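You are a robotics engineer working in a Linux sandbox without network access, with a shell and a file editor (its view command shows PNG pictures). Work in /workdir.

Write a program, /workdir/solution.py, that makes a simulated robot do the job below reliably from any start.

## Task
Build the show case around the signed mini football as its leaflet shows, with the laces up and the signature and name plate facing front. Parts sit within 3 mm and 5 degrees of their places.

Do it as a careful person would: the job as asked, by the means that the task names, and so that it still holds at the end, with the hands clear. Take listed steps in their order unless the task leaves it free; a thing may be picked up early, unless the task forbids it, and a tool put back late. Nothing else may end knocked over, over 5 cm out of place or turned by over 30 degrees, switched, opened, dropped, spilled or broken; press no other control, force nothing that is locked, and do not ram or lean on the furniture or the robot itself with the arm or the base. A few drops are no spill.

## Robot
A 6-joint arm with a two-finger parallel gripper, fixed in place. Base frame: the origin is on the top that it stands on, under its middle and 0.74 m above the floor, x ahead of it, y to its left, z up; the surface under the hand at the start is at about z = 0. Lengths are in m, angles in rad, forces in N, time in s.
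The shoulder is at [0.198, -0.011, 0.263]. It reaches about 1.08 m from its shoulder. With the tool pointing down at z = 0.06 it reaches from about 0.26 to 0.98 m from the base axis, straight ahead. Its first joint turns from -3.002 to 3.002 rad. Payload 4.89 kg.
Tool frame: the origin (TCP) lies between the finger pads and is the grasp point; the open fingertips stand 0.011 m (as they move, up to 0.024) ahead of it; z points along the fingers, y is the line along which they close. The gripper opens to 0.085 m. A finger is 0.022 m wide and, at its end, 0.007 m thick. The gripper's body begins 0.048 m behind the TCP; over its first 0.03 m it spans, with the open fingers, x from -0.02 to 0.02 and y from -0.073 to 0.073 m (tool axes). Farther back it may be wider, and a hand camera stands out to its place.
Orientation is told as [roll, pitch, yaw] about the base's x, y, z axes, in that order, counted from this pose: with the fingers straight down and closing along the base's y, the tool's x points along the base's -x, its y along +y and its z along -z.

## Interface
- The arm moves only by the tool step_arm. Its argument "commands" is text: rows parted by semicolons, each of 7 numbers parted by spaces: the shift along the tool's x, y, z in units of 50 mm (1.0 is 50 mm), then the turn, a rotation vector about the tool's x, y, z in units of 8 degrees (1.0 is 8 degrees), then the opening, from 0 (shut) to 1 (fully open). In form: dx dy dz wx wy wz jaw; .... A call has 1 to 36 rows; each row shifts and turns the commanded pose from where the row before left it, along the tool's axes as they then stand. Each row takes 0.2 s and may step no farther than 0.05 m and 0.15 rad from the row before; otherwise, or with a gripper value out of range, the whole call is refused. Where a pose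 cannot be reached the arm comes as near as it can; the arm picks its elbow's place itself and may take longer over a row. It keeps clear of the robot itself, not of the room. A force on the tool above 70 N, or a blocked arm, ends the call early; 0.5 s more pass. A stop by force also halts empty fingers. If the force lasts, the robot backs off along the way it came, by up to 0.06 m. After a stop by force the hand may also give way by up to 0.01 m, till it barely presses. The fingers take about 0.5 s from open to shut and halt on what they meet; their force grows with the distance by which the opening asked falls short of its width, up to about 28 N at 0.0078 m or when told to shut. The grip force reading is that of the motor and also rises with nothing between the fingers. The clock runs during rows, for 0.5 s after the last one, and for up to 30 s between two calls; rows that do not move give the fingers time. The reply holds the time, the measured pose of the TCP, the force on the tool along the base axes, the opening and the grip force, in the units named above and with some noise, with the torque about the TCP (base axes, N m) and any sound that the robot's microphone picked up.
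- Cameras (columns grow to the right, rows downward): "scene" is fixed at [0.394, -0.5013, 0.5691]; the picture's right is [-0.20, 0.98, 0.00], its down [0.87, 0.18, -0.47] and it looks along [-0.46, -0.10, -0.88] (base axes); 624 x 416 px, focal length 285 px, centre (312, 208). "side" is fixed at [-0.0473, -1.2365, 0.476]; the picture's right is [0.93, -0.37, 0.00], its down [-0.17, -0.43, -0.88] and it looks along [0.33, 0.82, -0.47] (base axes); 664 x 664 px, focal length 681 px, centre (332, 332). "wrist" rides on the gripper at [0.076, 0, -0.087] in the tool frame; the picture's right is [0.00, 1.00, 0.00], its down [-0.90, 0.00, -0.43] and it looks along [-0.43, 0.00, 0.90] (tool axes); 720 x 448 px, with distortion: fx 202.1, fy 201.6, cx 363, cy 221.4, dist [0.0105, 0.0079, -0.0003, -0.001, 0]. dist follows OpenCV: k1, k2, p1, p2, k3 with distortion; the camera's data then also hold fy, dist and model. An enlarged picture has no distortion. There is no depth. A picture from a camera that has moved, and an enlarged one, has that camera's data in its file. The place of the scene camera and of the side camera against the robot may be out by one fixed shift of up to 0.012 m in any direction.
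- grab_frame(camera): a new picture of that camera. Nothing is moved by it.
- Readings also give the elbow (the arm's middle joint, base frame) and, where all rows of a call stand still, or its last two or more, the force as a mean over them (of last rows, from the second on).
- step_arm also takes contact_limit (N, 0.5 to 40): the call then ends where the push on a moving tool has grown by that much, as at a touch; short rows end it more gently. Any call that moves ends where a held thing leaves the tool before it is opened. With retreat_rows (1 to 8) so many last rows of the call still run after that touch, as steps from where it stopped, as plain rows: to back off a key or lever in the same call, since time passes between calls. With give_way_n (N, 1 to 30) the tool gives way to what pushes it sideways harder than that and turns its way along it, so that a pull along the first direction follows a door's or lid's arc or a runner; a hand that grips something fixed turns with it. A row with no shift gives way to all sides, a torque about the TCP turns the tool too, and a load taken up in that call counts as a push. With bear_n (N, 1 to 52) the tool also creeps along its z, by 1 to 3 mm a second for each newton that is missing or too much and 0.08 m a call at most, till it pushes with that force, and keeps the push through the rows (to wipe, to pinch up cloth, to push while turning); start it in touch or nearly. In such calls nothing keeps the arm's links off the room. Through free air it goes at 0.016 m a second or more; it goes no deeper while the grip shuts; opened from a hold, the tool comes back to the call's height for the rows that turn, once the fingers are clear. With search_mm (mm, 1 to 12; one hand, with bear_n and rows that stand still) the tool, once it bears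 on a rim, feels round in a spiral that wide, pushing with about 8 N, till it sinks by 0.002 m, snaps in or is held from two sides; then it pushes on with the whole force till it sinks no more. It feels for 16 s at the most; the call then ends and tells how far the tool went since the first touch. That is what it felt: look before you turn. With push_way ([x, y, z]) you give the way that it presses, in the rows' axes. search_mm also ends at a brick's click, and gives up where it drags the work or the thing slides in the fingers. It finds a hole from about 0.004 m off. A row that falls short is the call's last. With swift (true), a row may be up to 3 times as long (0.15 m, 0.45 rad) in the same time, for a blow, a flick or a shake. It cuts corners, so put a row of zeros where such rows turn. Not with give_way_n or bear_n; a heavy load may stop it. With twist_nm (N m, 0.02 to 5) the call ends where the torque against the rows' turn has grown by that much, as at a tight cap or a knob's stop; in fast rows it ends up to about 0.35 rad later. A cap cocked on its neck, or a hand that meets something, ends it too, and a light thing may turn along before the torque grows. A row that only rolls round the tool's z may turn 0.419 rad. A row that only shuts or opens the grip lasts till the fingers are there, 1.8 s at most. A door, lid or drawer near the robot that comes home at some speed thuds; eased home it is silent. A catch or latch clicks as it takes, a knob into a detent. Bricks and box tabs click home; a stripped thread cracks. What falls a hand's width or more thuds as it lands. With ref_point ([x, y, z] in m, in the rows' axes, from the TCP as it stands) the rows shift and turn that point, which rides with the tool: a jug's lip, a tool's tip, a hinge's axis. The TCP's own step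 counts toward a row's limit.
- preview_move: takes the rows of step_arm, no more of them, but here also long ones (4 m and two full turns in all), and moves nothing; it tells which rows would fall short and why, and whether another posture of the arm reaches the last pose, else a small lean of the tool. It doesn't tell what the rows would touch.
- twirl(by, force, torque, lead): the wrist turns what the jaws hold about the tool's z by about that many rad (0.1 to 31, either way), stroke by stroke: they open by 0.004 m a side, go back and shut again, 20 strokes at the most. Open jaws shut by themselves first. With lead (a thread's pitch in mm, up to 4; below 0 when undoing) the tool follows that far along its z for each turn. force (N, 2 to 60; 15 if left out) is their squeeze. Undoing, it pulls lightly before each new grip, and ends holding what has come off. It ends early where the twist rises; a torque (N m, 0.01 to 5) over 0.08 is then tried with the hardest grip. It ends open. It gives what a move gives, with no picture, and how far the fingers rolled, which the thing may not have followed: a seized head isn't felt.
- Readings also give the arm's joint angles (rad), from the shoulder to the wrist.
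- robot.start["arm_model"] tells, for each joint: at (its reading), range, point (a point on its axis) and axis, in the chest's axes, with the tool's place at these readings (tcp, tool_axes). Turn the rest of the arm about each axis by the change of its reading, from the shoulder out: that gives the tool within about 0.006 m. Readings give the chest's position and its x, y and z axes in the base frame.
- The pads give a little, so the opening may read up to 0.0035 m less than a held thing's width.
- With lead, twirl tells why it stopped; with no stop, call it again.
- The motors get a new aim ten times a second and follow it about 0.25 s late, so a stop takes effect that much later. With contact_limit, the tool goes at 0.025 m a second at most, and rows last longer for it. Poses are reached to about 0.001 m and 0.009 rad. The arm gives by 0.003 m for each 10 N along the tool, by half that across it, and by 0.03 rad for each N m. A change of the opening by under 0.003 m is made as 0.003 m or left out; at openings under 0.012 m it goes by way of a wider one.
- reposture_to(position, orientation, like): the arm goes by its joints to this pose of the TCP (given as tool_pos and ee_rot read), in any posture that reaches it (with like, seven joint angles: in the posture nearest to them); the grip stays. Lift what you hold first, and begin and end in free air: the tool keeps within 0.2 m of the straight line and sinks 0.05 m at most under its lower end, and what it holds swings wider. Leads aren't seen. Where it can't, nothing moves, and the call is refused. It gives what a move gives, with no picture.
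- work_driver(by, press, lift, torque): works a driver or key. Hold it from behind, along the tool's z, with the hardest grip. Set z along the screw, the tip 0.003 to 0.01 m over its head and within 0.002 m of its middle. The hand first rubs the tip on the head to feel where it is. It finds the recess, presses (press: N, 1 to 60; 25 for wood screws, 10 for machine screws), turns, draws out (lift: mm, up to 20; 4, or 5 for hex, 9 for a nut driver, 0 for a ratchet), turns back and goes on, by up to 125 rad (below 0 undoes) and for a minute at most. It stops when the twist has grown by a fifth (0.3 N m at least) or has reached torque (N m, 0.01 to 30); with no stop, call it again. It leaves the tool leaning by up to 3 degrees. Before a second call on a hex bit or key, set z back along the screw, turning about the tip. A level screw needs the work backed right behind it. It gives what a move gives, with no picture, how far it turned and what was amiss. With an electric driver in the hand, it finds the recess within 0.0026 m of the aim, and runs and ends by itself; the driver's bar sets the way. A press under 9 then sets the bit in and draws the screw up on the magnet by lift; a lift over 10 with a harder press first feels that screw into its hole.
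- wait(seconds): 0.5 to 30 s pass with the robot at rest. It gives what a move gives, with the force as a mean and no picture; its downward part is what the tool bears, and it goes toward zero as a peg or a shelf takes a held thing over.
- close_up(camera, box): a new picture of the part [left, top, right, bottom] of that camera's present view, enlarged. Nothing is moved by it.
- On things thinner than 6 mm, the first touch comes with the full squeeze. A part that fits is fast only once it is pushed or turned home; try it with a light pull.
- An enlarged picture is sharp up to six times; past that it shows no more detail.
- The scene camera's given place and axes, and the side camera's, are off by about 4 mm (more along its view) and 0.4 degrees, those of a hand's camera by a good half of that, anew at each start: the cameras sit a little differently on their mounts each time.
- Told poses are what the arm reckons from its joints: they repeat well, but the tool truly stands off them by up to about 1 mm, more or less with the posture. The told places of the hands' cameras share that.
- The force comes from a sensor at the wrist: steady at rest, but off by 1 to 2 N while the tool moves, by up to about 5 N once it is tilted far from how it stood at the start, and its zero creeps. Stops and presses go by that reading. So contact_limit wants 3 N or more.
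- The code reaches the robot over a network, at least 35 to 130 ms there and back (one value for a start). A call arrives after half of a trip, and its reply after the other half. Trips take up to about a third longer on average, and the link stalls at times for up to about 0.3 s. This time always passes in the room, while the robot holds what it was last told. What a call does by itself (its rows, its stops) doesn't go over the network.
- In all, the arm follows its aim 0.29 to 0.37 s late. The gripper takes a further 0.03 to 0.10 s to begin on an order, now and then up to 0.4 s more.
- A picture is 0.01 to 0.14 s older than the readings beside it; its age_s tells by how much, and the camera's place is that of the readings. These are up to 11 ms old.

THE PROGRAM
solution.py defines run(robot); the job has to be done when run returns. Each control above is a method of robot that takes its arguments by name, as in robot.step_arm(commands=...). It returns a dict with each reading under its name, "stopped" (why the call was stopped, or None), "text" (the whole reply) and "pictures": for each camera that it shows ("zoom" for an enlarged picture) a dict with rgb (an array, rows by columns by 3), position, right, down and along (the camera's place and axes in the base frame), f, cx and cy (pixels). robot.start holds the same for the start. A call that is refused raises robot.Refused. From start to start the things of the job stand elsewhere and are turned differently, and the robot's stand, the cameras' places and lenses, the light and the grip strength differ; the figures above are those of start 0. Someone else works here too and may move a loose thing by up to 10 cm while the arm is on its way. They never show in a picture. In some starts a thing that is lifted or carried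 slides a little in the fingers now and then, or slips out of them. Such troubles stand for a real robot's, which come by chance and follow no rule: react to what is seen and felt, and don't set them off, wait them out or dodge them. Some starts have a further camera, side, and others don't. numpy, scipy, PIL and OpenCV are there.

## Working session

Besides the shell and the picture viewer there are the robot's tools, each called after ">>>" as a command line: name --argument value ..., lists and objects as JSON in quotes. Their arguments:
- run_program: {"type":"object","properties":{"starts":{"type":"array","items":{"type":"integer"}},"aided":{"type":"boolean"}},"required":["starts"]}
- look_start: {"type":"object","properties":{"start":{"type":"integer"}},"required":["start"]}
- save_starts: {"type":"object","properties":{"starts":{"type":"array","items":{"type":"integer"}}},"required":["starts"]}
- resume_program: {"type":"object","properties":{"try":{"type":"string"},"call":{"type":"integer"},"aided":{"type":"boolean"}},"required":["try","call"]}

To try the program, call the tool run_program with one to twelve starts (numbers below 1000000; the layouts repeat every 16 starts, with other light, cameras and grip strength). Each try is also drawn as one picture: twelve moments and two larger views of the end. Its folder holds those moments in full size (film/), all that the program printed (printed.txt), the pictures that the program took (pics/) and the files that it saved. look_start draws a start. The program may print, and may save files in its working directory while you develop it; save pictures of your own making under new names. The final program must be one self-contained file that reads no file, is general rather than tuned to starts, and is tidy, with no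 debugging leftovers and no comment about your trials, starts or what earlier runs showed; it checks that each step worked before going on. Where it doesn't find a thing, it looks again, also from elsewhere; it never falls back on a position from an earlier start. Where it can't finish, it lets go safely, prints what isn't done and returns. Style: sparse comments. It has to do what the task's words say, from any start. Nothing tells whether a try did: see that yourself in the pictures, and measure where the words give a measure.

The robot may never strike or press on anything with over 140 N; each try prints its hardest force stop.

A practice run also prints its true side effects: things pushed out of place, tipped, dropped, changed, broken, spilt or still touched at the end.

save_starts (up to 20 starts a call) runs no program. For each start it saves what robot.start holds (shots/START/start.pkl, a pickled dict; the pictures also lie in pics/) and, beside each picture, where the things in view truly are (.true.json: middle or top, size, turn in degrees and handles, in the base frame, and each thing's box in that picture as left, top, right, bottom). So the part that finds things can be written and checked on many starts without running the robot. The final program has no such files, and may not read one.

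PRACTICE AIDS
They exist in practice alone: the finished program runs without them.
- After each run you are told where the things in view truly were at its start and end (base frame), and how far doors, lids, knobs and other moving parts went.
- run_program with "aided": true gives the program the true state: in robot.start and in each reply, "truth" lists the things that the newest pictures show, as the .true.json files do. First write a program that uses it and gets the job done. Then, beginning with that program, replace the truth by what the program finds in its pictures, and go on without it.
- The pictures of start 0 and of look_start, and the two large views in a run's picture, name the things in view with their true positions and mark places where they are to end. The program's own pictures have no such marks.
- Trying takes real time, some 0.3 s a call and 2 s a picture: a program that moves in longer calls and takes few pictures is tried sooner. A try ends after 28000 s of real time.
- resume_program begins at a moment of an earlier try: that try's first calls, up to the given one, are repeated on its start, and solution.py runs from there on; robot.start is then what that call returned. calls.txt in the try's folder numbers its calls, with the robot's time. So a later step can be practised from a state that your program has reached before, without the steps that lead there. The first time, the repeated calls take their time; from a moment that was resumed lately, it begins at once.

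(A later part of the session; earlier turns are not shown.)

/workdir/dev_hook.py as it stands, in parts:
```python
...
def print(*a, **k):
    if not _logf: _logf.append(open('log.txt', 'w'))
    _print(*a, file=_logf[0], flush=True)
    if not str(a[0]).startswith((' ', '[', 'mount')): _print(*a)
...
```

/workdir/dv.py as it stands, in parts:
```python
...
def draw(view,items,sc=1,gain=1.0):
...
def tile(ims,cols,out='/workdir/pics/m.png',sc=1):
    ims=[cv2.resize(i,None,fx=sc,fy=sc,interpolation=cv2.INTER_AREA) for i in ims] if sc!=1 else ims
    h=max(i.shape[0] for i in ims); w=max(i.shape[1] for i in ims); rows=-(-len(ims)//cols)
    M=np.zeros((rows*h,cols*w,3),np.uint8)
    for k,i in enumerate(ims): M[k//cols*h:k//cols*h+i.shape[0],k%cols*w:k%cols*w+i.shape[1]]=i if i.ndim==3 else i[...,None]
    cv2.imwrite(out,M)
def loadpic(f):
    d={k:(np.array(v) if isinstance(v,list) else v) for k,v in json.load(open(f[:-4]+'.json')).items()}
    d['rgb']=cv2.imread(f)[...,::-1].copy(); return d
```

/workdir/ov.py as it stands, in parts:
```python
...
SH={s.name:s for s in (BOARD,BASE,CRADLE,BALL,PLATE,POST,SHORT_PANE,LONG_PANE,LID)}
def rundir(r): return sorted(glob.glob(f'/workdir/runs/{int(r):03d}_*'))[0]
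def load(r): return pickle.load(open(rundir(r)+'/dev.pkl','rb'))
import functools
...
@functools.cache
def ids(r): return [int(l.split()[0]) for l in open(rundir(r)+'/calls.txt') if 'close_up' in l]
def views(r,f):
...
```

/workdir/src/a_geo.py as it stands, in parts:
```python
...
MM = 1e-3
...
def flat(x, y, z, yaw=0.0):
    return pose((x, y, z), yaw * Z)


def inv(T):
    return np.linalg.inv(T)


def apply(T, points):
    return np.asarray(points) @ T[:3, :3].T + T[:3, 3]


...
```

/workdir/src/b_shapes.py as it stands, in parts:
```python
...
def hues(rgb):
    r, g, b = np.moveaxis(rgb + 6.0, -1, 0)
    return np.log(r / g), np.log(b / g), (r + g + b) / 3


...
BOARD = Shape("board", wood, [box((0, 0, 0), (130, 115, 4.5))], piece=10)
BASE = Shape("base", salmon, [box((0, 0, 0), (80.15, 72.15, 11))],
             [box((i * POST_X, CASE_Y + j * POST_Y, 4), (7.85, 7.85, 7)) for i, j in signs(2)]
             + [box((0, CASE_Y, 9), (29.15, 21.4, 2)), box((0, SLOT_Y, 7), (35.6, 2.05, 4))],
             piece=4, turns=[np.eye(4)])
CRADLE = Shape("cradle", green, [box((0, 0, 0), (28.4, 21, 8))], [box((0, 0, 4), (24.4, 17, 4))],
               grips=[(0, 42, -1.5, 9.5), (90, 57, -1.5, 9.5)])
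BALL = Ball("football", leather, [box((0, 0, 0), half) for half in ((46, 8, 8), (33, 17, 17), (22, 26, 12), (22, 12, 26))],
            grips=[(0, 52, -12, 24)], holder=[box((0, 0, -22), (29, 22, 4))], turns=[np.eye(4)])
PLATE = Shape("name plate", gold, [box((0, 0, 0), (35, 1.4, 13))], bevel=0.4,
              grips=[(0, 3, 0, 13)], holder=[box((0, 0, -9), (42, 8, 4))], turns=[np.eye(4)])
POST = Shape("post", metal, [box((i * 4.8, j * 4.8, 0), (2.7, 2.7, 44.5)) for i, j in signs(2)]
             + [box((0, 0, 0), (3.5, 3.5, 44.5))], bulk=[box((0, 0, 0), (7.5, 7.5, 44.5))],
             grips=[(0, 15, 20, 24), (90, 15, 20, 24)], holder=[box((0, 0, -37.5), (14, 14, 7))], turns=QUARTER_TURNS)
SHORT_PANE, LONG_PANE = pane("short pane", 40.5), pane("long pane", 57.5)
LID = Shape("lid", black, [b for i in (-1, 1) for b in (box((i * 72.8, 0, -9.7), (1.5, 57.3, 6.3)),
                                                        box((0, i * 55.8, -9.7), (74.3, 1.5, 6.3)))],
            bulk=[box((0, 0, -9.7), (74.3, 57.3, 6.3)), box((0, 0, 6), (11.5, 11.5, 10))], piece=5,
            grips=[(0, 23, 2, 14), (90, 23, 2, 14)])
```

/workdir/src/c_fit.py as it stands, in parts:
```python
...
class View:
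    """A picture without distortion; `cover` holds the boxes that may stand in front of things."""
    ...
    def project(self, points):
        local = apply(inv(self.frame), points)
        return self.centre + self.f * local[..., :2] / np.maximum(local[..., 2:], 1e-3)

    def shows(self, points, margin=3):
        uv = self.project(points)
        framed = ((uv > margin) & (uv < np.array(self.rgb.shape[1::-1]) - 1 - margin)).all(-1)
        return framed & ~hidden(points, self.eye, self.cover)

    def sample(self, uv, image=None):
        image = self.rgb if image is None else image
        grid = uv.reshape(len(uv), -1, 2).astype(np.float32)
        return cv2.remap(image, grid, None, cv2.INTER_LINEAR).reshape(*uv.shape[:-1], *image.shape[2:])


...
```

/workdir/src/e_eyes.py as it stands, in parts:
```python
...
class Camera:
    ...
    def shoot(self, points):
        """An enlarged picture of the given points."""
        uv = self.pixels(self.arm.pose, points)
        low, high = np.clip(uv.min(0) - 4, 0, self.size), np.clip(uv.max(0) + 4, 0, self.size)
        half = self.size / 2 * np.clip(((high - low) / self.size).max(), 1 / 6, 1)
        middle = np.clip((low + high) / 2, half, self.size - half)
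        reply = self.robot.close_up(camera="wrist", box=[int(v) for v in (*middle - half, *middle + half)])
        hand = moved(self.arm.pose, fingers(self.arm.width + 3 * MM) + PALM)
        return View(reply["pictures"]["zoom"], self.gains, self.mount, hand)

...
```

>>> run_program --starts '[16,18,19,21,23,24,26,27,28,29,30,31]' --aided true

```text
start 16: the program ran to its end; ended at 86 s after 70 calls; force stops 0; side effects: none; picture: runs/014_start16/film.png
truly, at the start (base frame, m): show case base middle [0.204, -0.512, 0.011], turned -91.0 degrees; ball cradle middle [0.234, -0.335, 0.017], turned -105.0 degrees; signed mini football middle [0.367, -0.329, 0.035], turned -90.0 degrees; grooved post middle [0.225, -0.785, 0.054], turned -90.0 degrees; grooved post middle [0.225, -0.847, 0.054], turned -90.0 degrees; grooved post middle [0.325, -0.785, 0.054], turned -90.0 degrees; grooved post middle [0.325, -0.847, 0.054], turned -90.0 degrees; long clear pane middle [0.363, -0.683, 0.046], turned -90.0 degrees; short clear pane middle [0.189, -0.683, 0.046], turned -90.0 degrees; short clear pane middle [0.305, -0.683, 0.046], turned -90.0 degrees; long clear pane middle [0.247, -0.683, 0.046], turned -90.0 degrees; show case lid middle [0.243, -0.203, 0.025], turned -90.0 degrees; name plate middle [0.365, -0.194, 0.022], turned -90.0 degrees; football board middle [0.295, -0.255, 0.009], turned -90.0 degrees
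truly, at the end (base frame, m): show case base middle [0.204, -0.512, 0.011], turned -91.0 degrees; ball cradle middle [0.234, -0.335, 0.017], turned -105.0 degrees; signed mini football middle [0.367, -0.329, 0.035], turned -90.0 degrees; grooved post middle [0.225, -0.785, 0.054], turned -90.0 degrees; grooved post middle [0.225, -0.847, 0.054], turned -90.0 degrees; grooved post middle [0.325, -0.785, 0.054], turned -90.0 degrees; grooved post middle [0.325, -0.847, 0.054], turned -90.0 degrees; long clear pane middle [0.363, -0.683, 0.046], turned -90.0 degrees; short clear pane middle [0.189, -0.683, 0.046], turned -90.0 degrees; short clear pane middle [0.305, -0.683, 0.046], turned -90.0 degrees; long clear pane middle [0.247, -0.683, 0.046], turned -90.0 degrees; show case lid middle [0.243, -0.203, 0.025], turned -90.0 degrees; name plate middle [0.365, -0.194, 0.022], turned -90.0 degrees; leaflet middle [0.55, -0.51, 0.133], turned -95.0 degrees; pane board middle [0.275, -0.745, 0.012], turned -90.0 degrees

start 18: the program ran to its end; ended at 78 s after 71 calls; force stops 0; side effects: none; picture: runs/014_start18/film.png
truly, at the start (base frame, m): show case base middle [0.301, -0.5, 0.011], turned 75.0 degrees; ball cradle middle [0.217, -0.35, 0.017], turned -106.0 degrees; signed mini football middle [0.359, -0.312, 0.035], turned -84.0 degrees; grooved post middle [0.225, -0.785, 0.054], turned -90.0 degrees; grooved post middle [0.225, -0.847, 0.054], turned -90.0 degrees; grooved post middle [0.325, -0.785, 0.054], turned -90.0 degrees; grooved post middle [0.325, -0.847, 0.054], turned -90.0 degrees; long clear pane middle [0.364, -0.683, 0.046], turned -90.0 degrees; short clear pane middle [0.19, -0.683, 0.046], turned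 -90.0 degrees; short clear pane middle [0.306, -0.683, 0.046], turned -90.0 degrees; long clear pane middle [0.248, -0.683, 0.046], turned -90.0 degrees; show case lid middle [0.222, -0.199, 0.025], turned -84.0 degrees; name plate middle [0.342, -0.178, 0.022], turned -84.0 degrees
truly, at the end (base frame, m): show case base middle [0.301, -0.5, 0.011], turned 75.0 degrees; ball cradle middle [0.217, -0.35, 0.017], turned -106.0 degrees; signed mini football middle [0.359, -0.312, 0.035], turned -84.0 degrees; grooved post middle [0.225, -0.785, 0.054], turned -90.0 degrees; grooved post middle [0.225, -0.847, 0.054], turned -90.0 degrees; grooved post middle [0.325, -0.785, 0.054], turned -90.0 degrees; grooved post middle [0.325, -0.847, 0.054], turned -90.0 degrees; long clear pane middle [0.364, -0.683, 0.046], turned -90.0 degrees; short clear pane middle [0.19, -0.683, 0.046], turned -90.0 degrees; short clear pane middle [0.306, -0.683, 0.046], turned -90.0 degrees; long clear pane middle [0.248, -0.683, 0.046], turned -90.0 degrees; show case lid middle [0.222, -0.199, 0.025], turned -84.0 degrees; name plate middle [0.342, -0.178, 0.022], turned -84.0 degrees; pane board middle [0.275, -0.745, 0.012], turned -90.0 degrees; red t-shirt middle [0.403, -1.041, 0.032], its own corners (two of the hem, then the upper outer ends) [[0.324, -1.045, 0.001], [0.397, -1.037, 0.001], [0.453, -1.139, 0.001], [0.349, -0.964, 0.001]], the middle of its top edge [0.487, -1.063, 0.005], 20% lying open

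start 19: the program ran to its end; ended at 89 s after 70 calls; force stops 0; side effects: none; picture: runs/014_start19/film.png
truly, at the start (base frame, m): show case base middle [0.309, -0.408, 0.011], turned 166.0 degrees; ball cradle middle [0.225, -0.257, 0.017], turned -85.0 degrees; signed mini football middle [0.356, -0.23, 0.035], turned -85.0 degrees; grooved post middle [0.225, -0.685, 0.054], turned -90.0 degrees; grooved post middle [0.225, -0.747, 0.054], turned -90.0 degrees; grooved post middle [0.325, -0.685, 0.054], turned -90.0 degrees; grooved post middle [0.325, -0.747, 0.054], turned -90.0 degrees; long clear pane middle [0.363, -0.583, 0.046], turned -90.0 degrees; short clear pane middle [0.189, -0.583, 0.046], turned -90.0 degrees; short clear pane middle [0.305, -0.583, 0.046], turned -90.0 degrees; long clear pane middle [0.247, -0.583, 0.046], turned -90.0 degrees; show case lid middle [0.222, -0.113, 0.025], turned -85.0 degrees; name plate middle [0.343, -0.095, 0.022], turned -85.0 degrees; leaflet middle [0.547, -0.432, 0.133], turned -99.0 degrees; football board middle [0.278, -0.161, 0.009], turned -85.0 degrees
truly, at the end (base frame, m): show case base middle [0.309, -0.408, 0.011], turned 166.0 degrees; ball cradle middle [0.225, -0.257, 0.017], turned -85.0 degrees; signed mini football middle [0.356, -0.23, 0.035], turned -85.0 degrees; grooved post middle [0.225, -0.685, 0.054], turned -90.0 degrees; grooved post middle [0.225, -0.747, 0.054], turned -90.0 degrees; grooved post middle [0.325, -0.685, 0.054], turned -90.0 degrees; grooved post middle [0.325, -0.747, 0.054], turned -90.0 degrees; long clear pane middle [0.363, -0.583, 0.046], turned -90.0 degrees; short clear pane middle [0.189, -0.583, 0.046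], turned -90.0 degrees; short clear pane middle [0.305, -0.583, 0.046], turned -90.0 degrees; long clear pane middle [0.247, -0.583, 0.046], turned -90.0 degrees; show case lid middle [0.222, -0.113, 0.025], turned -85.0 degrees; name plate middle [0.343, -0.095, 0.022], turned -85.0 degrees; leaflet middle [0.55, -0.432, 0.133], turned -98.0 degrees; pane board middle [0.275, -0.645, 0.012], turned -90.0 degrees; red t-shirt middle [0.403, -0.941, 0.032], its own corners (two of the hem, then the upper outer ends) [[0.324, -0.945, 0.001], [0.396, -0.937, 0.001], [0.452, -1.039, 0.001], [0.348, -0.864, 0.001]], the middle of its top edge [0.487, -0.964, 0.005], 20% lying open

start 21: the program ran to its end; ended at 81 s after 81 calls; force stops 0; side effects: none; picture: runs/014_start21/film.png
truly, at the start (base frame, m): show case base middle [0.195, -0.508, 0.011], turned -91.0 degrees; ball cradle middle [0.203, -0.339, 0.017], turned 15.0 degrees; signed mini football middle [0.368, -0.33, 0.035], turned -88.0 degrees; grooved post middle [0.226, -0.782, 0.054], turned -90.0 degrees; grooved post middle [0.226, -0.844, 0.054], turned -90.0 degrees; grooved post middle [0.326, -0.781, 0.054], turned -90.0 degrees; grooved post middle [0.326, -0.843, 0.054], turned -90.0 degrees; long clear pane middle [0.364, -0.679, 0.046], turned -90.0 degrees; short clear pane middle [0.19, -0.68, 0.046], turned -90.0 degrees; short clear pane middle [0.306, -0.679, 0.046], turned -90.0 degrees; long clear pane middle [0.248, -0.68, 0.046], turned -90.0 degrees; show case lid middle [0.241, -0.207, 0.025], turned -88.0 degrees; name plate middle [0.362, -0.195, 0.022], turned -88.0 degrees
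truly, at the end (base frame, m): show case base middle [0.195, -0.508, 0.011], turned -91.0 degrees; ball cradle middle [0.203, -0.339, 0.017], turned 15.0 degrees; signed mini football middle [0.368, -0.33, 0.035], turned -88.0 degrees; grooved post middle [0.226, -0.782, 0.054], turned -90.0 degrees; grooved post middle [0.226, -0.844, 0.054], turned -90.0 degrees; grooved post middle [0.326, -0.781, 0.054], turned -90.0 degrees; grooved post middle [0.326, -0.843, 0.054], turned -90.0 degrees; long clear pane middle [0.364, -0.679, 0.046], turned -90.0 degrees; short clear pane middle [0.19, -0.68, 0.046], turned -90.0 degrees; short clear pane middle [0.306, -0.679, 0.046], turned -90.0 degrees; long clear pane middle [0.248, -0.68, 0.046], turned -90.0 degrees; show case lid middle [0.241, -0.207, 0.025], turned -88.0 degrees; name plate middle [0.362, -0.195, 0.022], turned -88.0 degrees; pane board middle [0.276, -0.742, 0.012], turned -90.0 degrees

start 23: the program ran to its end; ended at 82 s after 70 calls; force stops 0; side effects: none; picture: runs/014_start23/film.png
truly, at the start (base frame, m): show case base middle [0.264, -0.412, 0.011], turned -9.0 degrees; ball cradle middle [0.051, -0.53, 0.008], turned 160.0 degrees; signed mini football middle [0.363, -0.218, 0.035], turned -83.0 degrees; grooved post middle [0.225, -0.685, 0.054], turned -90.0 degrees; grooved post middle [0.225, -0.747, 0.054], turned -90.0 degrees; grooved post middle [0.325, -0.685, 0.054], turned -90.0 degrees; grooved post middle [0.325, -0.747, 0.054], turned -90.0 degrees; long clear pane middle [0.364, -0.583, 0.046], turned -90.0 degrees; short clear pane middle [0.19, -0.583, 0.046], turned -90.0 degrees; short clear pane middle [0.306, -0.583, 0.046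], turned -90.0 degrees; long clear pane middle [0.248, -0.583, 0.046], turned -90.0 degrees; show case lid middle [0.225, -0.107, 0.025], turned -83.0 degrees; name plate middle [0.345, -0.084, 0.022], turned -83.0 degrees; leaflet middle [0.531, -0.357, 0.133], turned -89.0 degrees; football board middle [0.283, -0.152, 0.009], turned -83.0 degrees; pane board middle [0.275, -0.645, 0.012], turned -90.0 degrees
truly, at the end (base frame, m): show case base middle [0.264, -0.412, 0.011], turned -9.0 degrees; ball cradle middle [0.051, -0.53, 0.008], turned 160.0 degrees; signed mini football middle [0.363, -0.218, 0.035], turned -83.0 degrees; grooved post middle [0.225, -0.685, 0.054], turned -90.0 degrees; grooved post middle [0.225, -0.747, 0.054], turned -90.0 degrees; grooved post middle [0.325, -0.685, 0.054], turned -90.0 degrees; grooved post middle [0.325, -0.747, 0.054], turned -90.0 degrees; long clear pane middle [0.364, -0.583, 0.046], turned -90.0 degrees; short clear pane middle [0.19, -0.583, 0.046], turned -90.0 degrees; short clear pane middle [0.306, -0.583, 0.046], turned -90.0 degrees; long clear pane middle [0.248, -0.583, 0.046], turned -90.0 degrees; show case lid middle [0.225, -0.107, 0.025], turned -83.0 degrees; name plate middle [0.345, -0.084, 0.022], turned -83.0 degrees; pane board middle [0.275, -0.645, 0.012], turned -90.0 degrees; leaflet middle [0.531, -0.357, 0.133], turned -89.0 degrees; red t-shirt middle [0.403, -0.941, 0.032], its own corners (two of the hem, then the upper outer ends) [[0.324, -0.945, 0.001], [0.397, -0.937, 0.001], [0.453, -1.039, 0.001], [0.349, -0.864, 0.001]], the middle of its top edge [0.487, -0.963, 0.005], 20% lying open

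start 24: the program ran to its end; ended at 81 s after 72 calls; force stops 0; side effects: none; picture: runs/014_start24/film.png
truly, at the start (base frame, m): show case base middle [0.285, -0.522, 0.011], turned 0.0 degrees; ball cradle middle [0.141, -0.483, 0.008], turned 103.0 degrees; signed mini football middle [0.339, -0.372, 0.035], turned -98.0 degrees; grooved post middle [0.225, -0.785, 0.054], turned -90.0 degrees; grooved post middle [0.225, -0.847, 0.054], turned -90.0 degrees; grooved post middle [0.325, -0.785, 0.054], turned -90.0 degrees; grooved post middle [0.325, -0.847, 0.054], turned -90.0 degrees; long clear pane middle [0.364, -0.683, 0.046], turned -90.0 degrees; short clear pane middle [0.19, -0.683, 0.046], turned -90.0 degrees; short clear pane middle [0.306, -0.683, 0.046], turned -90.0 degrees; long clear pane middle [0.248, -0.683, 0.046], turned -90.0 degrees; show case lid middle [0.235, -0.228, 0.025], turned -98.0 degrees; name plate middle [0.357, -0.238, 0.022], turned -98.0 degrees; leaflet middle [0.542, -0.453, 0.133], turned -92.0 degrees; football board middle [0.279, -0.287, 0.009], turned -98.0 degrees; pane board middle [0.275, -0.745, 0.012], turned -90.0 degrees
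truly, at the end (base frame, m): show case base middle [0.285, -0.522, 0.011], turned 0.0 degrees; ball cradle middle [0.141, -0.483, 0.008], turned 103.0 degrees; signed mini football middle [0.339, -0.372, 0.035], turned -98.0 degrees; grooved post middle [0.225, -0.785, 0.054], turned -90.0 degrees; grooved post middle [0.225, -0.847, 0.054], turned -90.0 degrees; grooved post middle [0.325, -0.785, 0.054], turned -90.0 degrees; grooved post middle [0.325, -0.847, 0.054], turned -90.0 degrees; long clear pane middle [0.364, -0.683, 0.046], turned -90.0 degrees; short clear pane middle [0.19, -0.683, 0.046], turned -90.0 degrees; short clear pane middle [0.306, -0.683, 0.046], turned -90.0 degrees; long clear pane middle [0.248, -0.683, 0.046], turned -90.0 degrees; show case lid middle [0.235, -0.228, 0.025], turned -98.0 degrees; name plate middle [0.357, -0.238, 0.022], turned -98.0 degrees; pane board middle [0.275, -0.745, 0.012], turned -90.0 degrees; leaflet middle [0.542, -0.453, 0.133], turned -92.0 degrees; red t-shirt middle [0.403, -1.041, 0.032], its own corners (two of the hem, then the upper outer ends) [[0.324, -1.045, 0.001], [0.397, -1.037, 0.001], [0.453, -1.139, 0.001], [0.349, -0.964, 0.001]], the middle of its top edge [0.487, -1.063, 0.005], 20% lying open

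start 26: the program ran to its end; ended at 80 s after 70 calls; force stops 0; side effects: none; picture: runs/014_start26/film.png
truly, at the start (base frame, m): show case base middle [0.239, -0.458, 0.011], turned -92.0 degrees; ball cradle middle [0.172, -0.304, 0.017], turned -22.0 degrees; signed mini football middle [0.36, -0.287, 0.035], turned -94.0 degrees; grooved post middle [0.225, -0.735, 0.054], turned -90.0 degrees; grooved post middle [0.225, -0.797, 0.054], turned -90.0 degrees; grooved post middle [0.325, -0.735, 0.054], turned -90.0 degrees; grooved post middle [0.325, -0.797, 0.054], turned -90.0 degrees; long clear pane middle [0.364, -0.633, 0.046], turned -90.0 degrees; short clear pane middle [0.19, -0.633, 0.046], turned -90.0 degrees; short clear pane middle [0.306, -0.633, 0.046], turned -90.0 degrees; long clear pane middle [0.248, -0.633, 0.046], turned -90.0 degrees; show case lid middle [0.244, -0.152, 0.025], turned -94.0 degrees; name plate middle [0.367, -0.152, 0.022], turned -94.0 degrees; pane board middle [0.275, -0.695, 0.012], turned -90.0 degrees
truly, at the end (base frame, m): show case base middle [0.239, -0.458, 0.011], turned -92.0 degrees; ball cradle middle [0.172, -0.304, 0.017], turned -22.0 degrees; signed mini football middle [0.36, -0.287, 0.035], turned -94.0 degrees; grooved post middle [0.225, -0.735, 0.054], turned -90.0 degrees; grooved post middle [0.225, -0.797, 0.054], turned -90.0 degrees; grooved post middle [0.325, -0.735, 0.054], turned -90.0 degrees; grooved post middle [0.325, -0.797, 0.054], turned -90.0 degrees; long clear pane middle [0.364, -0.633, 0.046], turned -90.0 degrees; short clear pane middle [0.19, -0.633, 0.046], turned -90.0 degrees; short clear pane middle [0.306, -0.633, 0.046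], turned -90.0 degrees; long clear pane middle [0.248, -0.633, 0.046], turned -90.0 degrees; show case lid middle [0.244, -0.152, 0.025], turned -94.0 degrees; name plate middle [0.367, -0.152, 0.022], turned -94.0 degrees; leaflet middle [0.565, -0.476, 0.133], turned -95.0 degrees; pane board middle [0.275, -0.695, 0.012], turned -90.0 degrees; red t-shirt middle [0.403, -0.991, 0.032], its own corners (two of the hem, then the upper outer ends) [[0.324, -0.995, 0.001], [0.397, -0.987, 0.001], [0.453, -1.089, 0.001], [0.349, -0.914, 0.001]], the middle of its top edge [0.487, -1.013, 0.005], 20% lying open

start 27: the program ran to its end; ended at 81 s after 71 calls; force stops 0; side effects: none; picture: runs/014_start27/film.png
truly, at the start (base frame, m): show case base middle [0.238, -0.488, 0.011], turned -90.0 degrees; ball cradle middle [0.245, -0.355, 0.017], turned 59.0 degrees; signed mini football middle [0.347, -0.33, 0.035], turned -90.0 degrees; grooved post middle [0.225, -0.785, 0.054], turned -90.0 degrees; grooved post middle [0.225, -0.847, 0.054], turned -90.0 degrees; grooved post middle [0.325, -0.785, 0.054], turned -90.0 degrees; grooved post middle [0.325, -0.847, 0.054], turned -90.0 degrees; long clear pane middle [0.364, -0.683, 0.046], turned -90.0 degrees; short clear pane middle [0.19, -0.683, 0.046], turned -90.0 degrees; short clear pane middle [0.306, -0.683, 0.046], turned -90.0 degrees; long clear pane middle [0.248, -0.683, 0.046], turned -90.0 degrees; show case lid middle [0.223, -0.203, 0.025], turned -90.0 degrees; name plate middle [0.345, -0.195, 0.022], turned -90.0 degrees; leaflet middle [0.563, -0.434, 0.133], turned -96.0 degrees; football board middle [0.275, -0.255, 0.009], turned -90.0 degrees; pane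 board middle [0.275, -0.745, 0.012], turned -90.0 degrees
truly, at the end (base frame, m): show case base middle [0.238, -0.488, 0.011], turned -90.0 degrees; ball cradle middle [0.245, -0.355, 0.017], turned 59.0 degrees; signed mini football middle [0.347, -0.33, 0.035], turned -90.0 degrees; grooved post middle [0.225, -0.785, 0.054], turned -90.0 degrees; grooved post middle [0.225, -0.847, 0.054], turned -90.0 degrees; grooved post middle [0.325, -0.785, 0.054], turned -90.0 degrees; grooved post middle [0.325, -0.847, 0.054], turned -90.0 degrees; long clear pane middle [0.364, -0.683, 0.046], turned -90.0 degrees; short clear pane middle [0.19, -0.683, 0.046], turned -90.0 degrees; short clear pane middle [0.306, -0.683, 0.046], turned -90.0 degrees; long clear pane middle [0.248, -0.683, 0.046], turned -90.0 degrees; show case lid middle [0.223, -0.203, 0.025], turned -90.0 degrees; name plate middle [0.345, -0.195, 0.022], turned -90.0 degrees; pane board middle [0.275, -0.745, 0.012], turned -90.0 degrees; leaflet middle [0.563, -0.434, 0.133], turned -96.0 degrees; football board middle [0.275, -0.255, 0.009], turned -90.0 degrees

start 28: the program ran to its end; ended at 81 s after 70 calls; force stops 0; side effects: none; picture: runs/014_start28/film.png
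truly, at the start (base frame, m): show case base middle [0.201, -0.447, 0.011], turned 101.0 degrees; ball cradle middle [0.198, -0.308, 0.017], turned -10.0 degrees; signed mini football middle [0.369, -0.267, 0.035], turned -85.0 degrees; grooved post middle [0.225, -0.735, 0.054], turned -90.0 degrees; grooved post middle [0.225, -0.797, 0.054], turned -90.0 degrees; grooved post middle [0.325, -0.735, 0.054], turned -90.0 degrees; grooved post middle [0.325, -0.797, 0.054], turned -90.0 degrees; long clear pane middle [0.364, -0.633, 0.046], turned -90.0 degrees; short clear pane middle [0.19, -0.633, 0.046], turned -90.0 degrees; short clear pane middle [0.306, -0.633, 0.046], turned -90.0 degrees; long clear pane middle [0.248, -0.633, 0.046], turned -90.0 degrees; show case lid middle [0.234, -0.152, 0.025], turned -85.0 degrees; name plate middle [0.355, -0.133, 0.022], turned -85.0 degrees; pane board middle [0.275, -0.695, 0.012], turned -90.0 degrees
truly, at the end (base frame, m): show case base middle [0.201, -0.447, 0.011], turned 101.0 degrees; ball cradle middle [0.198, -0.308, 0.017], turned -10.0 degrees; signed mini football middle [0.369, -0.267, 0.035], turned -85.0 degrees; grooved post middle [0.225, -0.735, 0.054], turned -90.0 degrees; grooved post middle [0.225, -0.797, 0.054], turned -90.0 degrees; grooved post middle [0.325, -0.735, 0.054], turned -90.0 degrees; grooved post middle [0.325, -0.797, 0.054], turned -90.0 degrees; long clear pane middle [0.364, -0.633, 0.046], turned -90.0 degrees; short clear pane middle [0.19, -0.633, 0.046], turned -90.0 degrees; short clear pane middle [0.306, -0.633, 0.046], turned -90.0 degrees; long clear pane middle [0.248, -0.633, 0.046], turned -90.0 degrees; show case lid middle [0.234, -0.152, 0.025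], turned -85.0 degrees; name plate middle [0.355, -0.133, 0.022], turned -85.0 degrees; pane board middle [0.275, -0.695, 0.012], turned -90.0 degrees; red t-shirt middle [0.403, -0.991, 0.032], its own corners (two of the hem, then the upper outer ends) [[0.324, -0.995, 0.001], [0.397, -0.987, 0.001], [0.453, -1.089, 0.001], [0.349, -0.914, 0.001]], the middle of its top edge [0.487, -1.013, 0.005], 20% lying open; leaflet middle [0.569, -0.38, 0.133], turned -93.0 degrees

start 29: the program ran to its end; ended at 76 s after 81 calls; force stops 0; side effects: none; picture: runs/014_start29/film.png
truly, at the start (base frame, m): show case base middle [0.197, -0.511, 0.011], turned -84.0 degrees; ball cradle middle [0.11, -0.333, 0.008], turned -66.0 degrees; signed mini football middle [0.353, -0.338, 0.035], turned -89.0 degrees; grooved post middle [0.225, -0.785, 0.054], turned -90.0 degrees; grooved post middle [0.225, -0.847, 0.054], turned -90.0 degrees; grooved post middle [0.325, -0.785, 0.054], turned -90.0 degrees; grooved post middle [0.325, -0.847, 0.054], turned -90.0 degrees; long clear pane middle [0.363, -0.683, 0.046], turned -90.0 degrees; short clear pane middle [0.189, -0.683, 0.046], turned -90.0 degrees; short clear pane middle [0.305, -0.683, 0.046], turned -90.0 degrees; long clear pane middle [0.247, -0.683, 0.046], turned -90.0 degrees; show case lid middle [0.226, -0.214, 0.025], turned -89.0 degrees; name plate middle [0.348, -0.203, 0.022], turned -89.0 degrees; leaflet middle [0.544, -0.462, 0.133], turned -96.0 degrees; football board middle [0.279, -0.265, 0.009], turned -89.0 degrees; yellow towel middle [0.404, 0.025, 0.023], its own corners [[0.306, -0.022, 0.003], [0.431, 0.007, 0.003], [0.474, 0.111, 0.003], [0.266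, 0.035, 0.003]], 26% lying open
truly, at the end (base frame, m): show case base middle [0.197, -0.511, 0.011], turned -84.0 degrees; ball cradle middle [0.11, -0.333, 0.008], turned -66.0 degrees; signed mini football middle [0.353, -0.338, 0.035], turned -89.0 degrees; grooved post middle [0.225, -0.785, 0.054], turned -90.0 degrees; grooved post middle [0.225, -0.847, 0.054], turned -90.0 degrees; grooved post middle [0.325, -0.785, 0.054], turned -90.0 degrees; grooved post middle [0.325, -0.847, 0.054], turned -90.0 degrees; long clear pane middle [0.363, -0.683, 0.046], turned -90.0 degrees; short clear pane middle [0.189, -0.683, 0.046], turned -90.0 degrees; short clear pane middle [0.305, -0.683, 0.046], turned -90.0 degrees; long clear pane middle [0.247, -0.683, 0.046], turned -90.0 degrees; show case lid middle [0.226, -0.214, 0.025], turned -89.0 degrees; name plate middle [0.348, -0.203, 0.022], turned -89.0 degrees; pane board middle [0.275, -0.745, 0.012], turned -90.0 degrees

start 30: the program ran to its end; ended at 79 s after 87 calls; force stops 0; side effects: none; picture: runs/014_start30/film.png
truly, at the start (base frame, m): show case base middle [0.233, -0.51, 0.011], turned -94.0 degrees; ball cradle middle [0.099, -0.348, 0.008], turned 55.0 degrees; signed mini football middle [0.347, -0.33, 0.035], turned -90.0 degrees; grooved post middle [0.225, -0.785, 0.054], turned -90.0 degrees; grooved post middle [0.225, -0.847, 0.054], turned -90.0 degrees; grooved post middle [0.325, -0.785, 0.054], turned -90.0 degrees; grooved post middle [0.325, -0.847, 0.054], turned -90.0 degrees; long clear pane middle [0.363, -0.683, 0.046], turned -90.0 degrees; short clear pane middle [0.189, -0.683, 0.046], turned -90.0 degrees; short clear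 pane middle [0.305, -0.683, 0.046], turned -90.0 degrees; long clear pane middle [0.247, -0.683, 0.046], turned -90.0 degrees; show case lid middle [0.223, -0.203, 0.025], turned -90.0 degrees; name plate middle [0.345, -0.195, 0.022], turned -90.0 degrees; leaflet middle [0.542, -0.399, 0.133], turned -91.0 degrees; football board middle [0.275, -0.255, 0.009], turned -90.0 degrees
truly, at the end (base frame, m): show case base middle [0.233, -0.51, 0.011], turned -94.0 degrees; ball cradle middle [0.099, -0.348, 0.008], turned 55.0 degrees; signed mini football middle [0.347, -0.33, 0.035], turned -90.0 degrees; grooved post middle [0.225, -0.785, 0.054], turned -90.0 degrees; grooved post middle [0.225, -0.847, 0.054], turned -90.0 degrees; grooved post middle [0.325, -0.785, 0.054], turned -90.0 degrees; grooved post middle [0.325, -0.847, 0.054], turned -90.0 degrees; long clear pane middle [0.363, -0.683, 0.046], turned -90.0 degrees; short clear pane middle [0.189, -0.683, 0.046], turned -90.0 degrees; short clear pane middle [0.305, -0.683, 0.046], turned -90.0 degrees; long clear pane middle [0.247, -0.683, 0.046], turned -90.0 degrees; show case lid middle [0.223, -0.203, 0.025], turned -90.0 degrees; name plate middle [0.345, -0.195, 0.022], turned -90.0 degrees; pane board middle [0.275, -0.745, 0.012], turned -90.0 degrees; leaflet middle [0.542, -0.399, 0.133], turned -91.0 degrees; football board middle [0.275, -0.255, 0.009], turned -90.0 degrees
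TROUBLE no place to look from

start 31: the program ran to its end; ended at 83 s after 72 calls; force stops 0; side effects: none; picture: runs/014_start31/film.png
truly, at the start (base frame, m): show case base middle [0.312, -0.459, 0.011], turned 81.0 degrees; ball cradle middle [0.18, -0.347, 0.012], turned -65.0 degrees; signed mini football middle [0.342, -0.274, 0.035], turned -95.0 degrees; grooved post middle [0.225, -0.735, 0.054], turned -90.0 degrees; grooved post middle [0.225, -0.797, 0.054], turned -90.0 degrees; grooved post middle [0.325, -0.735, 0.054], turned -90.0 degrees; grooved post middle [0.325, -0.797, 0.054], turned -90.0 degrees; long clear pane middle [0.363, -0.633, 0.046], turned -90.0 degrees; short clear pane middle [0.189, -0.633, 0.046], turned -90.0 degrees; short clear pane middle [0.305, -0.633, 0.046], turned -90.0 degrees; long clear pane middle [0.247, -0.633, 0.046], turned -90.0 degrees; show case lid middle [0.229, -0.137, 0.025], turned -95.0 degrees; name plate middle [0.351, -0.139, 0.022], turned -95.0 degrees; pane board middle [0.275, -0.695, 0.012], turned -90.0 degrees
truly, at the end (base frame, m): show case base middle [0.312, -0.459, 0.011], turned 81.0 degrees; ball cradle middle [0.18, -0.347, 0.012], turned -65.0 degrees; signed mini football middle [0.342, -0.274, 0.035], turned -95.0 degrees; grooved post middle [0.225, -0.735, 0.054], turned -90.0 degrees; grooved post middle [0.225, -0.797, 0.054], turned -90.0 degrees; grooved post middle [0.325, -0.735, 0.054], turned -90.0 degrees; grooved post middle [0.325, -0.797, 0.054], turned -90.0 degrees; long clear pane middle [0.363, -0.633, 0.046], turned -90.0 degrees; short clear pane middle [0.189, -0.633, 0.046], turned -90.0 degrees; short clear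 pane middle [0.305, -0.633, 0.046], turned -90.0 degrees; long clear pane middle [0.247, -0.633, 0.046], turned -90.0 degrees; show case lid middle [0.229, -0.137, 0.025], turned -95.0 degrees; name plate middle [0.351, -0.139, 0.022], turned -95.0 degrees; pane board middle [0.275, -0.695, 0.012], turned -90.0 degrees; red t-shirt middle [0.403, -0.991, 0.032], its own corners (two of the hem, then the upper outer ends) [[0.324, -0.995, 0.001], [0.396, -0.987, 0.001], [0.452, -1.089, 0.001], [0.348, -0.914, 0.001]], the middle of its top edge [0.487, -1.014, 0.005], 20% lying open; leaflet middle [0.563, -0.388, 0.133], turned -86.0 degrees
```

```bash
cd /workdir; ls runs/014_start16 runs/014_start16/pics | head -50
```

```text
runs/014_start16:
calls.txt
dev.pkl
film
film.png
log.txt
pics
printed.txt
solution.py

runs/014_start16/pics:
000_scene.json
000_scene.png
000_side.json
000_side.png
000_wrist.json
000_wrist.png
003_zoom.json
003_zoom.png
007_zoom.json
007_zoom.png
010_zoom.json
010_zoom.png
014_zoom.json
014_zoom.png
017_zoom.json
017_zoom.png
022_zoom.json
022_zoom.png
026_zoom.json
026_zoom.png
029_zoom.json
029_zoom.png
033_zoom.json
033_zoom.png
036_zoom.json
036_zoom.png
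040_zoom.json
040_zoom.png
043_zoom.json
043_zoom.png
047_zoom.json
047_zoom.png
050_zoom.json
050_zoom.png
054_zoom.json
054_zoom.png
057_zoom.json
057_zoom.png
061_zoom.json
```

```bash
cd /workdir && cat > data.py <<'EOF'
from dv import *
import functools
SH={s.name:s for s in (BOARD,BASE,CRADLE,BALL,PLATE,POST,SHORT_PANE,LONG_PANE,LID)}
NAMES = {"show case base": BASE, "ball cradle": CRADLE, "signed mini football": BALL, "grooved post": POST, "long clear pane": LONG_PANE,
         "short clear pane": SHORT_PANE, "show case lid": LID, "name plate": PLATE, "pane board": BOARD, "football board": BOARD}
class Run:
    def __init__(s,d):
        s.d=d if '/' in d else sorted(glob.glob(f'/workdir/runs/{d}'))[-1]; s.D=pickle.load(open(s.d+'/dev.pkl','rb')); s.name=os.path.basename(s.d)
        s.z=sorted(glob.glob(f"{s.d}/pics/*_zoom.png"),key=lambda f:int(os.path.basename(f).split('_')[0]))
        s.ids=[int(l.split()[0]) for l in open(s.d+'/calls.txt') if 'close_up' in l]
        s.fits=s.D['fits']; s.gains=s.fits[-1]['views'][0]['gains'] if s.fits else np.ones(3)
    def view(s,v,gains=None):
        w=View(loadpic(s.z[s.ids.index(v['id'])]),v['gains'] if gains is None else gains,cover=v['cover']); w.frame=v['frame']; return w
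    def views(s,f): return [s.view(v) for v in f['views']]
    def scan(s):
        V=[s.view(v,s.gains) for v in s.D['scan']]
        return V
def runs(pat): return [Run(d) for d in sorted(glob.glob('/workdir/runs/'+pat),key=lambda d:int(d.split('start')[1]))]
EOF
python3 - <<'EOF'
from data import *
R=runs('01[34]_*')
r=[x for x in R if x.name.endswith('19')][0]
for c,t in r.D['truth'].items():
    for u in t:
        if u['name']=='leaflet': print(c,u['centre'],u['yaw'])
ims=[]
for r in R[2:14:3]:
    for v in r.scan(): ims.append(draw(v,[]))
tile(ims,3,sc=.8)
EOF
grep -n "step_arm" runs/014_start19/calls.txt | head -3
```

```text
1 [0.547, -0.432, 0.133] -99.0
5 [0.547, -0.432, 0.133] -99.0
6 [0.547, -0.432, 0.133] -99.0
7 [0.547, -0.432, 0.133] -99.0
11 [0.547, -0.432, 0.133] -99.0
12 [0.547, -0.432, 0.133] -99.0
13 [0.547, -0.432, 0.133] -99.0
14 [0.547, -0.432, 0.133] -99.0
15 [0.547, -0.432, 0.133] -99.0
16 [0.547, -0.432, 0.133] -99.0
17 [0.547, -0.432, 0.133] -99.0
18 [0.547, -0.432, 0.133] -99.0
19 [0.547, -0.432, 0.133] -99.0
20 [0.547, -0.432, 0.133] -99.0
21 [0.547, -0.432, 0.133] -99.0
22 [0.547, -0.432, 0.133] -99.0
23 [0.547, -0.432, 0.133] -99.0
24 [0.547, -0.432, 0.133] -99.0
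25 [0.547, -0.432, 0.133] -99.0
26 [0.547, -0.432, 0.133] -99.0
27 [0.547, -0.432, 0.133] -99.0
28 [0.547, -0.432, 0.133] -99.0
29 [0.547, -0.432, 0.133] -99.0
30 [0.547, -0.432, 0.133] -99.0
31 [0.547, -0.432, 0.133] -99.0
32 [0.547, -0.432, 0.133] -99.0
36 [0.547, -0.432, 0.133] -99.0
37 [0.547, -0.432, 0.133] -99.0
38 [0.547, -0.432, 0.133] -99.0
39 [0.547, -0.432, 0.133] -99.0
40 [0.547, -0.432, 0.133] -99.0
41 [0.547, -0.432, 0.133] -99.0
42 [0.547, -0.432, 0.133] -99.0
43 [0.547, -0.432, 0.133] -99.0
44 [0.547, -0.432, 0.133] -99.0
45 [0.547, -0.432, 0.133] -99.0
46 [0.547, -0.432, 0.133] -99.0
47 [0.547, -0.432, 0.133] -99.0
51 [0.547, -0.432, 0.133] -99.0
52 [0.547, -0.432, 0.133] -99.0
53 [0.547, -0.432, 0.133] -99.0
54 [0.547, -0.432, 0.133] -99.0
55 [0.547, -0.432, 0.133] -99.0
56 [0.547, -0.432, 0.133] -99.0
63 [0.547, -0.432, 0.133] -99.0
64 [0.547, -0.432, 0.133] -99.0
65 [0.547, -0.432, 0.133] -99.0
66 [0.547, -0.432, 0.133] -99.0
67 [0.547, -0.432, 0.133] -99.0
68 [0.547, -0.432, 0.133] -99.0
69 [0.55, -0.432, 0.133] -98.0
70 [0.55, -0.432, 0.133] -98.0
2:2 3.2 s step_arm
5:5 7.1 s step_arm
8:8 10.3 s step_arm
```

View /workdir/pics/m.png

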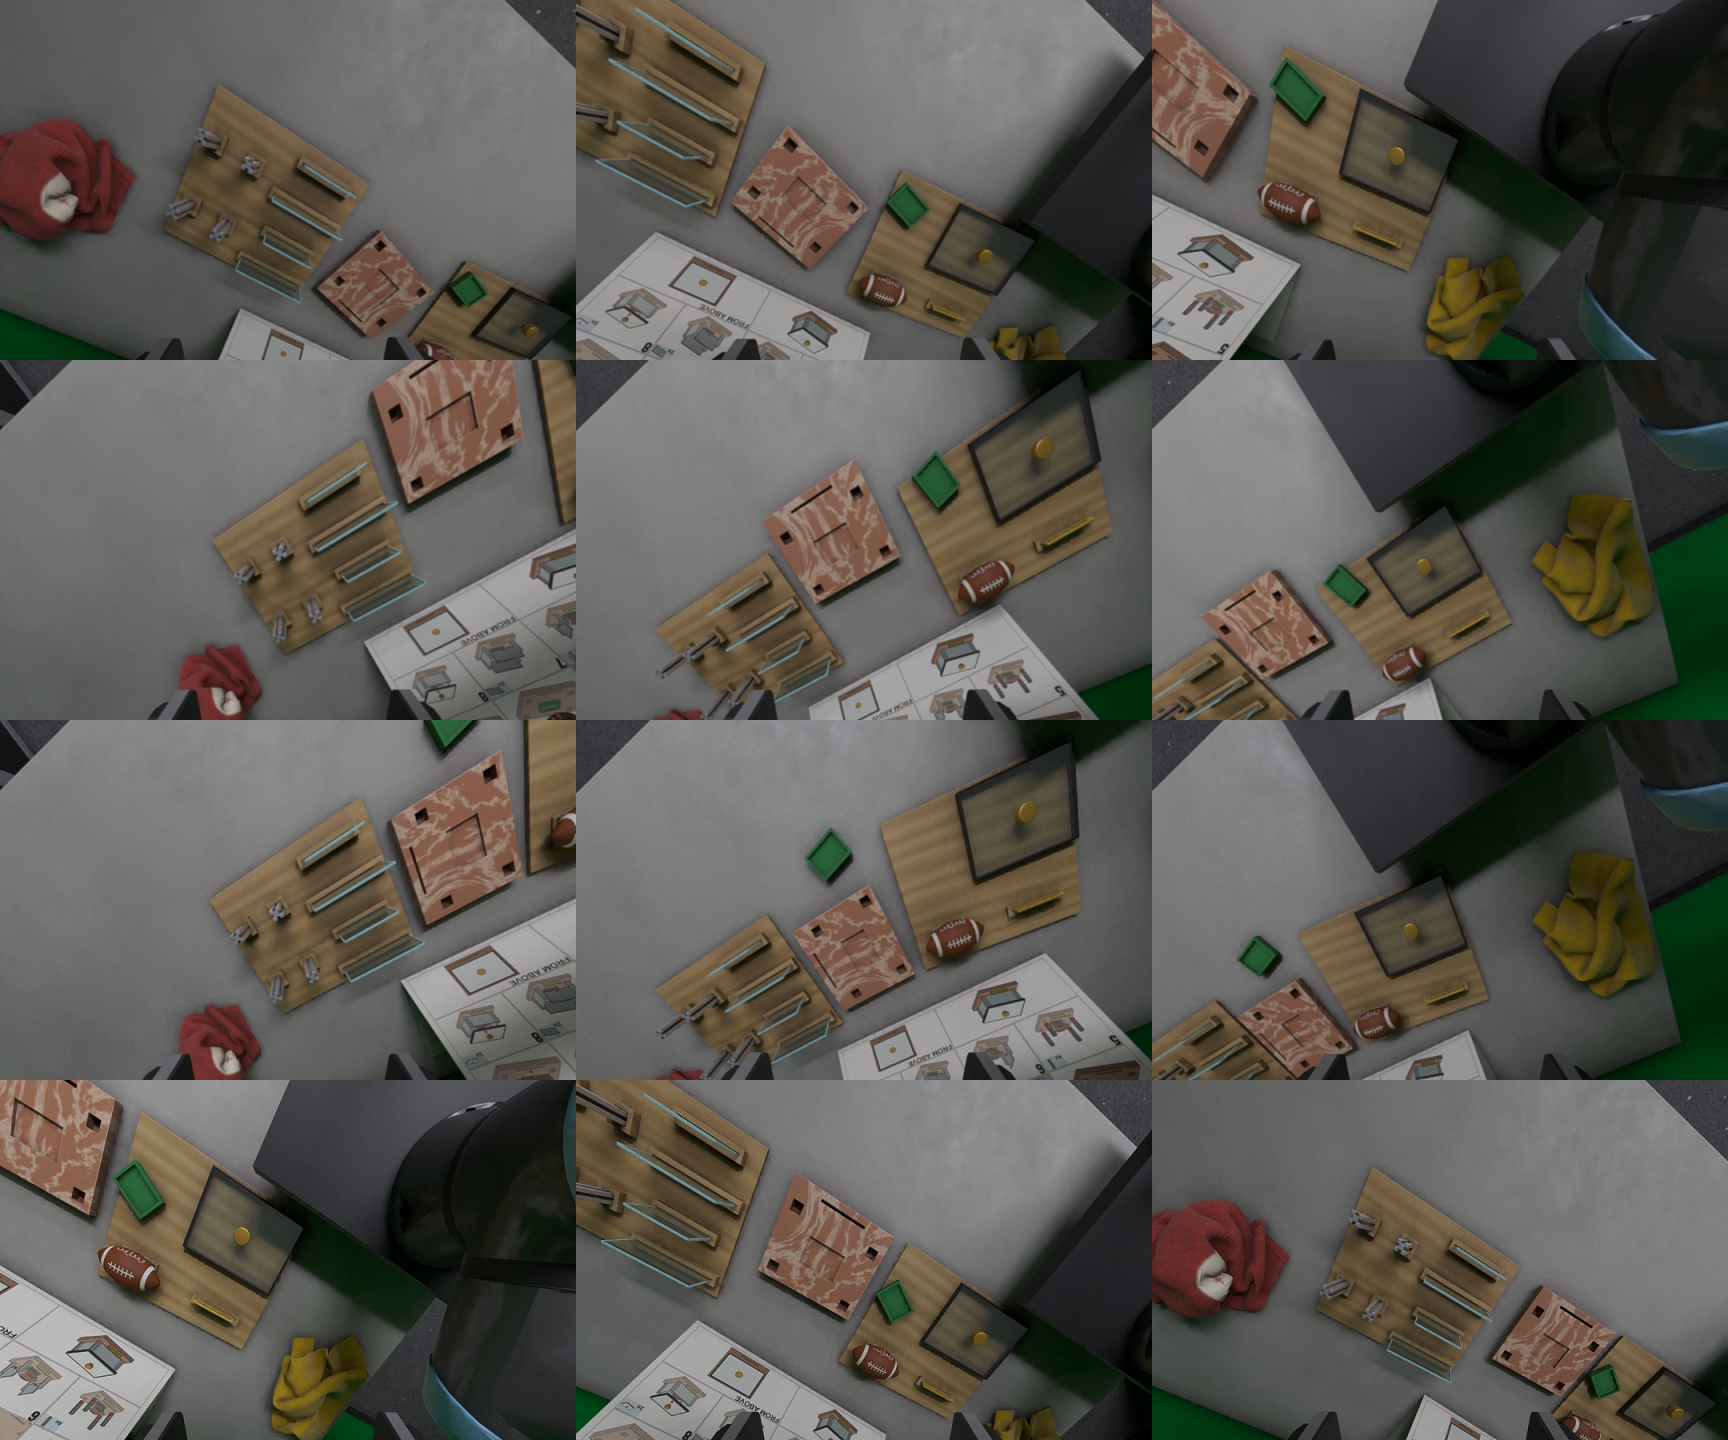

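```bash
cd /workdir && python3 - <<'EOF'
from data import *
R=runs('01[34]_*')
print([t for t in R[3].D['truth'][1] if t['name']=='leaflet'])
rng=np.random.default_rng(0)
S={}
def add(name,v,pts):
    pts=pts[v.shows(pts)]
    if len(pts)<5: return
    c=v.sample(v.project(pts)[None],cv2.GaussianBlur(v.rgb,(0,0),.8))[0]
    S.setdefault(name,[]).append(np.stack(hues(c),1))
U=lambda *h: rng.uniform(-1,1,(200,3))*np.array(h)*MM
for r in R:
    for f in r.fits:
        T=f['T']; n=f['shape']
        for v in r.views(f):
            if n=='base':
                v.rgb*= (r.gains/f['views'][0]['gains']).astype(np.float32)
                add('base',v,apply(T,U(50,50,0)+11*MM*Z))
            if n=='cradle': add('cradle',v,apply(T,U(26,19,0)+8*MM*Z))
            if n=='football': add('ball',v,apply(T,U(20,8,0)+np.array([0,.014,.012])*np.c_[np.ones(200),rng.choice([-1,1],200),np.ones(200)]))
            if n=='name plate':
                add('platetop',v,apply(T,U(33,.3,0)+13*MM*Z))
                s=np.sign((inv(T)@v.frame)[1,3]); add('plateback' if s>0 else 'platefront',v,apply(T,U(30,0,5)+np.array([0,s*.0014,.005])))
            if n=='post': add('posttop',v,apply(T,U(3,3,0)+44.5*MM*Z)); add('postside',v,apply(T,U(4,4,25)))
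            if 'pane' in n: add('panetop',v,apply(T,U(38,.4,0)+37*MM*Z)); add('paneend',v,apply(T,U(0,.3,20)+SH[n].half[0]*X*rng.choice([-1,1],(200,1))))
            if n=='lid':
                add('lidframe',v,apply(T,U(70,.5,0)+np.array([0,.0558,-.0034])*np.c_[np.ones(200),rng.choice([-1,1],200),np.ones(200)])); add('knob',v,apply(T,U(6,6,0)+16*MM*Z))
                add('lidglass',v,apply(T,U(15,40,0)+np.array([.045,0,-.0034])))
    for t in r.D['things']:
        if t['name']=='football board':
            T=flat(*t['centre'][:2],.009,math.radians(t['yaw']))
            for v in r.scan(): add('board',v,apply(T,U(20,100,0)+np.array([.03,0,0])))
    for v in r.scan(): add('table',v,U(60,150,0)+np.array([0.03,-.75,0]))
for k,a in S.items():
    m=np.array([np.median(x,0) for x in a]); a=np.vstack(a)
    P=lambda x,s=100:' '.join(f'{v*s:5.0f}' for v in np.percentile(x,[3,15,50,85,97]))
    print(f'{k:10s} red {P(a[:,0])} | blue {P(a[:,1])} | light {P(a[:,2],1)} | b+r/2 {P(a[:,1]+.5*a[:,0])}')
EOF
```

```text
[{'name': 'leaflet', 'centre': [0.547, -0.432, 0.133], 'size': [0.42, 0.193, 0.265], 'yaw': -99.0, 'tilt': 0, 'foot_top_z': [0.0, 0.265]}]
base       red    12    16    27    35    37 | blue   -23   -21   -16   -11    -4 | light    66    86   103   126   151 | b+r/2    -7    -5    -3    -0     4
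cradle     red  -101   -80   -76   -70   -65 | blue   -84   -54   -51   -48   -44 | light    16    46    60    68    77 | b+r/2  -134   -94   -89   -83   -77
ball       red     1    26    47    52    55 | blue   -52   -47   -29   -14    -2 | light    29    35    59    79   138 | b+r/2   -29   -22    -5     2     5
platetop   red    10    14    18    22    25 | blue  -149  -136  -110   -96   -91 | light    25    29    44    65    71 | b+r/2  -142  -128  -100   -87   -82
plateback  red    11    17    22    25    28 | blue  -132  -124  -117  -110  -102 | light    19    22    26    30    34 | b+r/2  -122  -114  -106   -99   -93
platefront red    16    17    18    21    25 | blue   -90   -76   -69   -65   -60 | light    35    57    80    95   101 | b+r/2   -78   -66   -60   -56   -51
lidframe   red   -30   -19    -3    -0     3 | blue   -32   -23     1     5     6 | light     8    11    31    52   120 | b+r/2   -46   -31    -1     4     6
knob       red    -2     6    19    21    21 | blue   -97   -93   -74   -46   -29 | light    61    66   100   175   189 | b+r/2   -88   -84   -64   -42   -28
lidglass   red   -13     3     6     7     8 | blue   -24   -23   -18   -14    -8 | light    50    69    83    96   106 | b+r/2   -21   -19   -15   -13   -11
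posttop    red   -14   -11    -3    -0     4 | blue    -8    -6     1     7     9 | light    60    72   145   214   228 | b+r/2   -15   -11     3     6     8
postside   red     0     4     7     9    11 | blue   -36   -32   -14    -3    -1 | light    30    38    62    95   112 | b+r/2   -34   -28   -11    -0     2
panetop    red   -34   -33   -29   -21   -19 | blue     2     4     5     6     7 | light    90   105   126   153   170 | b+r/2   -15   -13   -10    -5    -4
paneend    red   -19   -16   -12    -4     3 | blue   -30   -25    -6     0     3 | light    56    64    91   123   137 | b+r/2   -34   -28   -11    -7    -5
board      red     2     8    17    19    45 | blue   -44   -36   -32   -19    -8 | light    20    48    88   102   113 | b+r/2   -35   -27   -23   -13    -3
table      red    -1    -1    -0     0     1 | blue    -1    -1     0     1     1 | light   104   115   126   137   149 | b+r/2    -2    -1    -0     1     1
```

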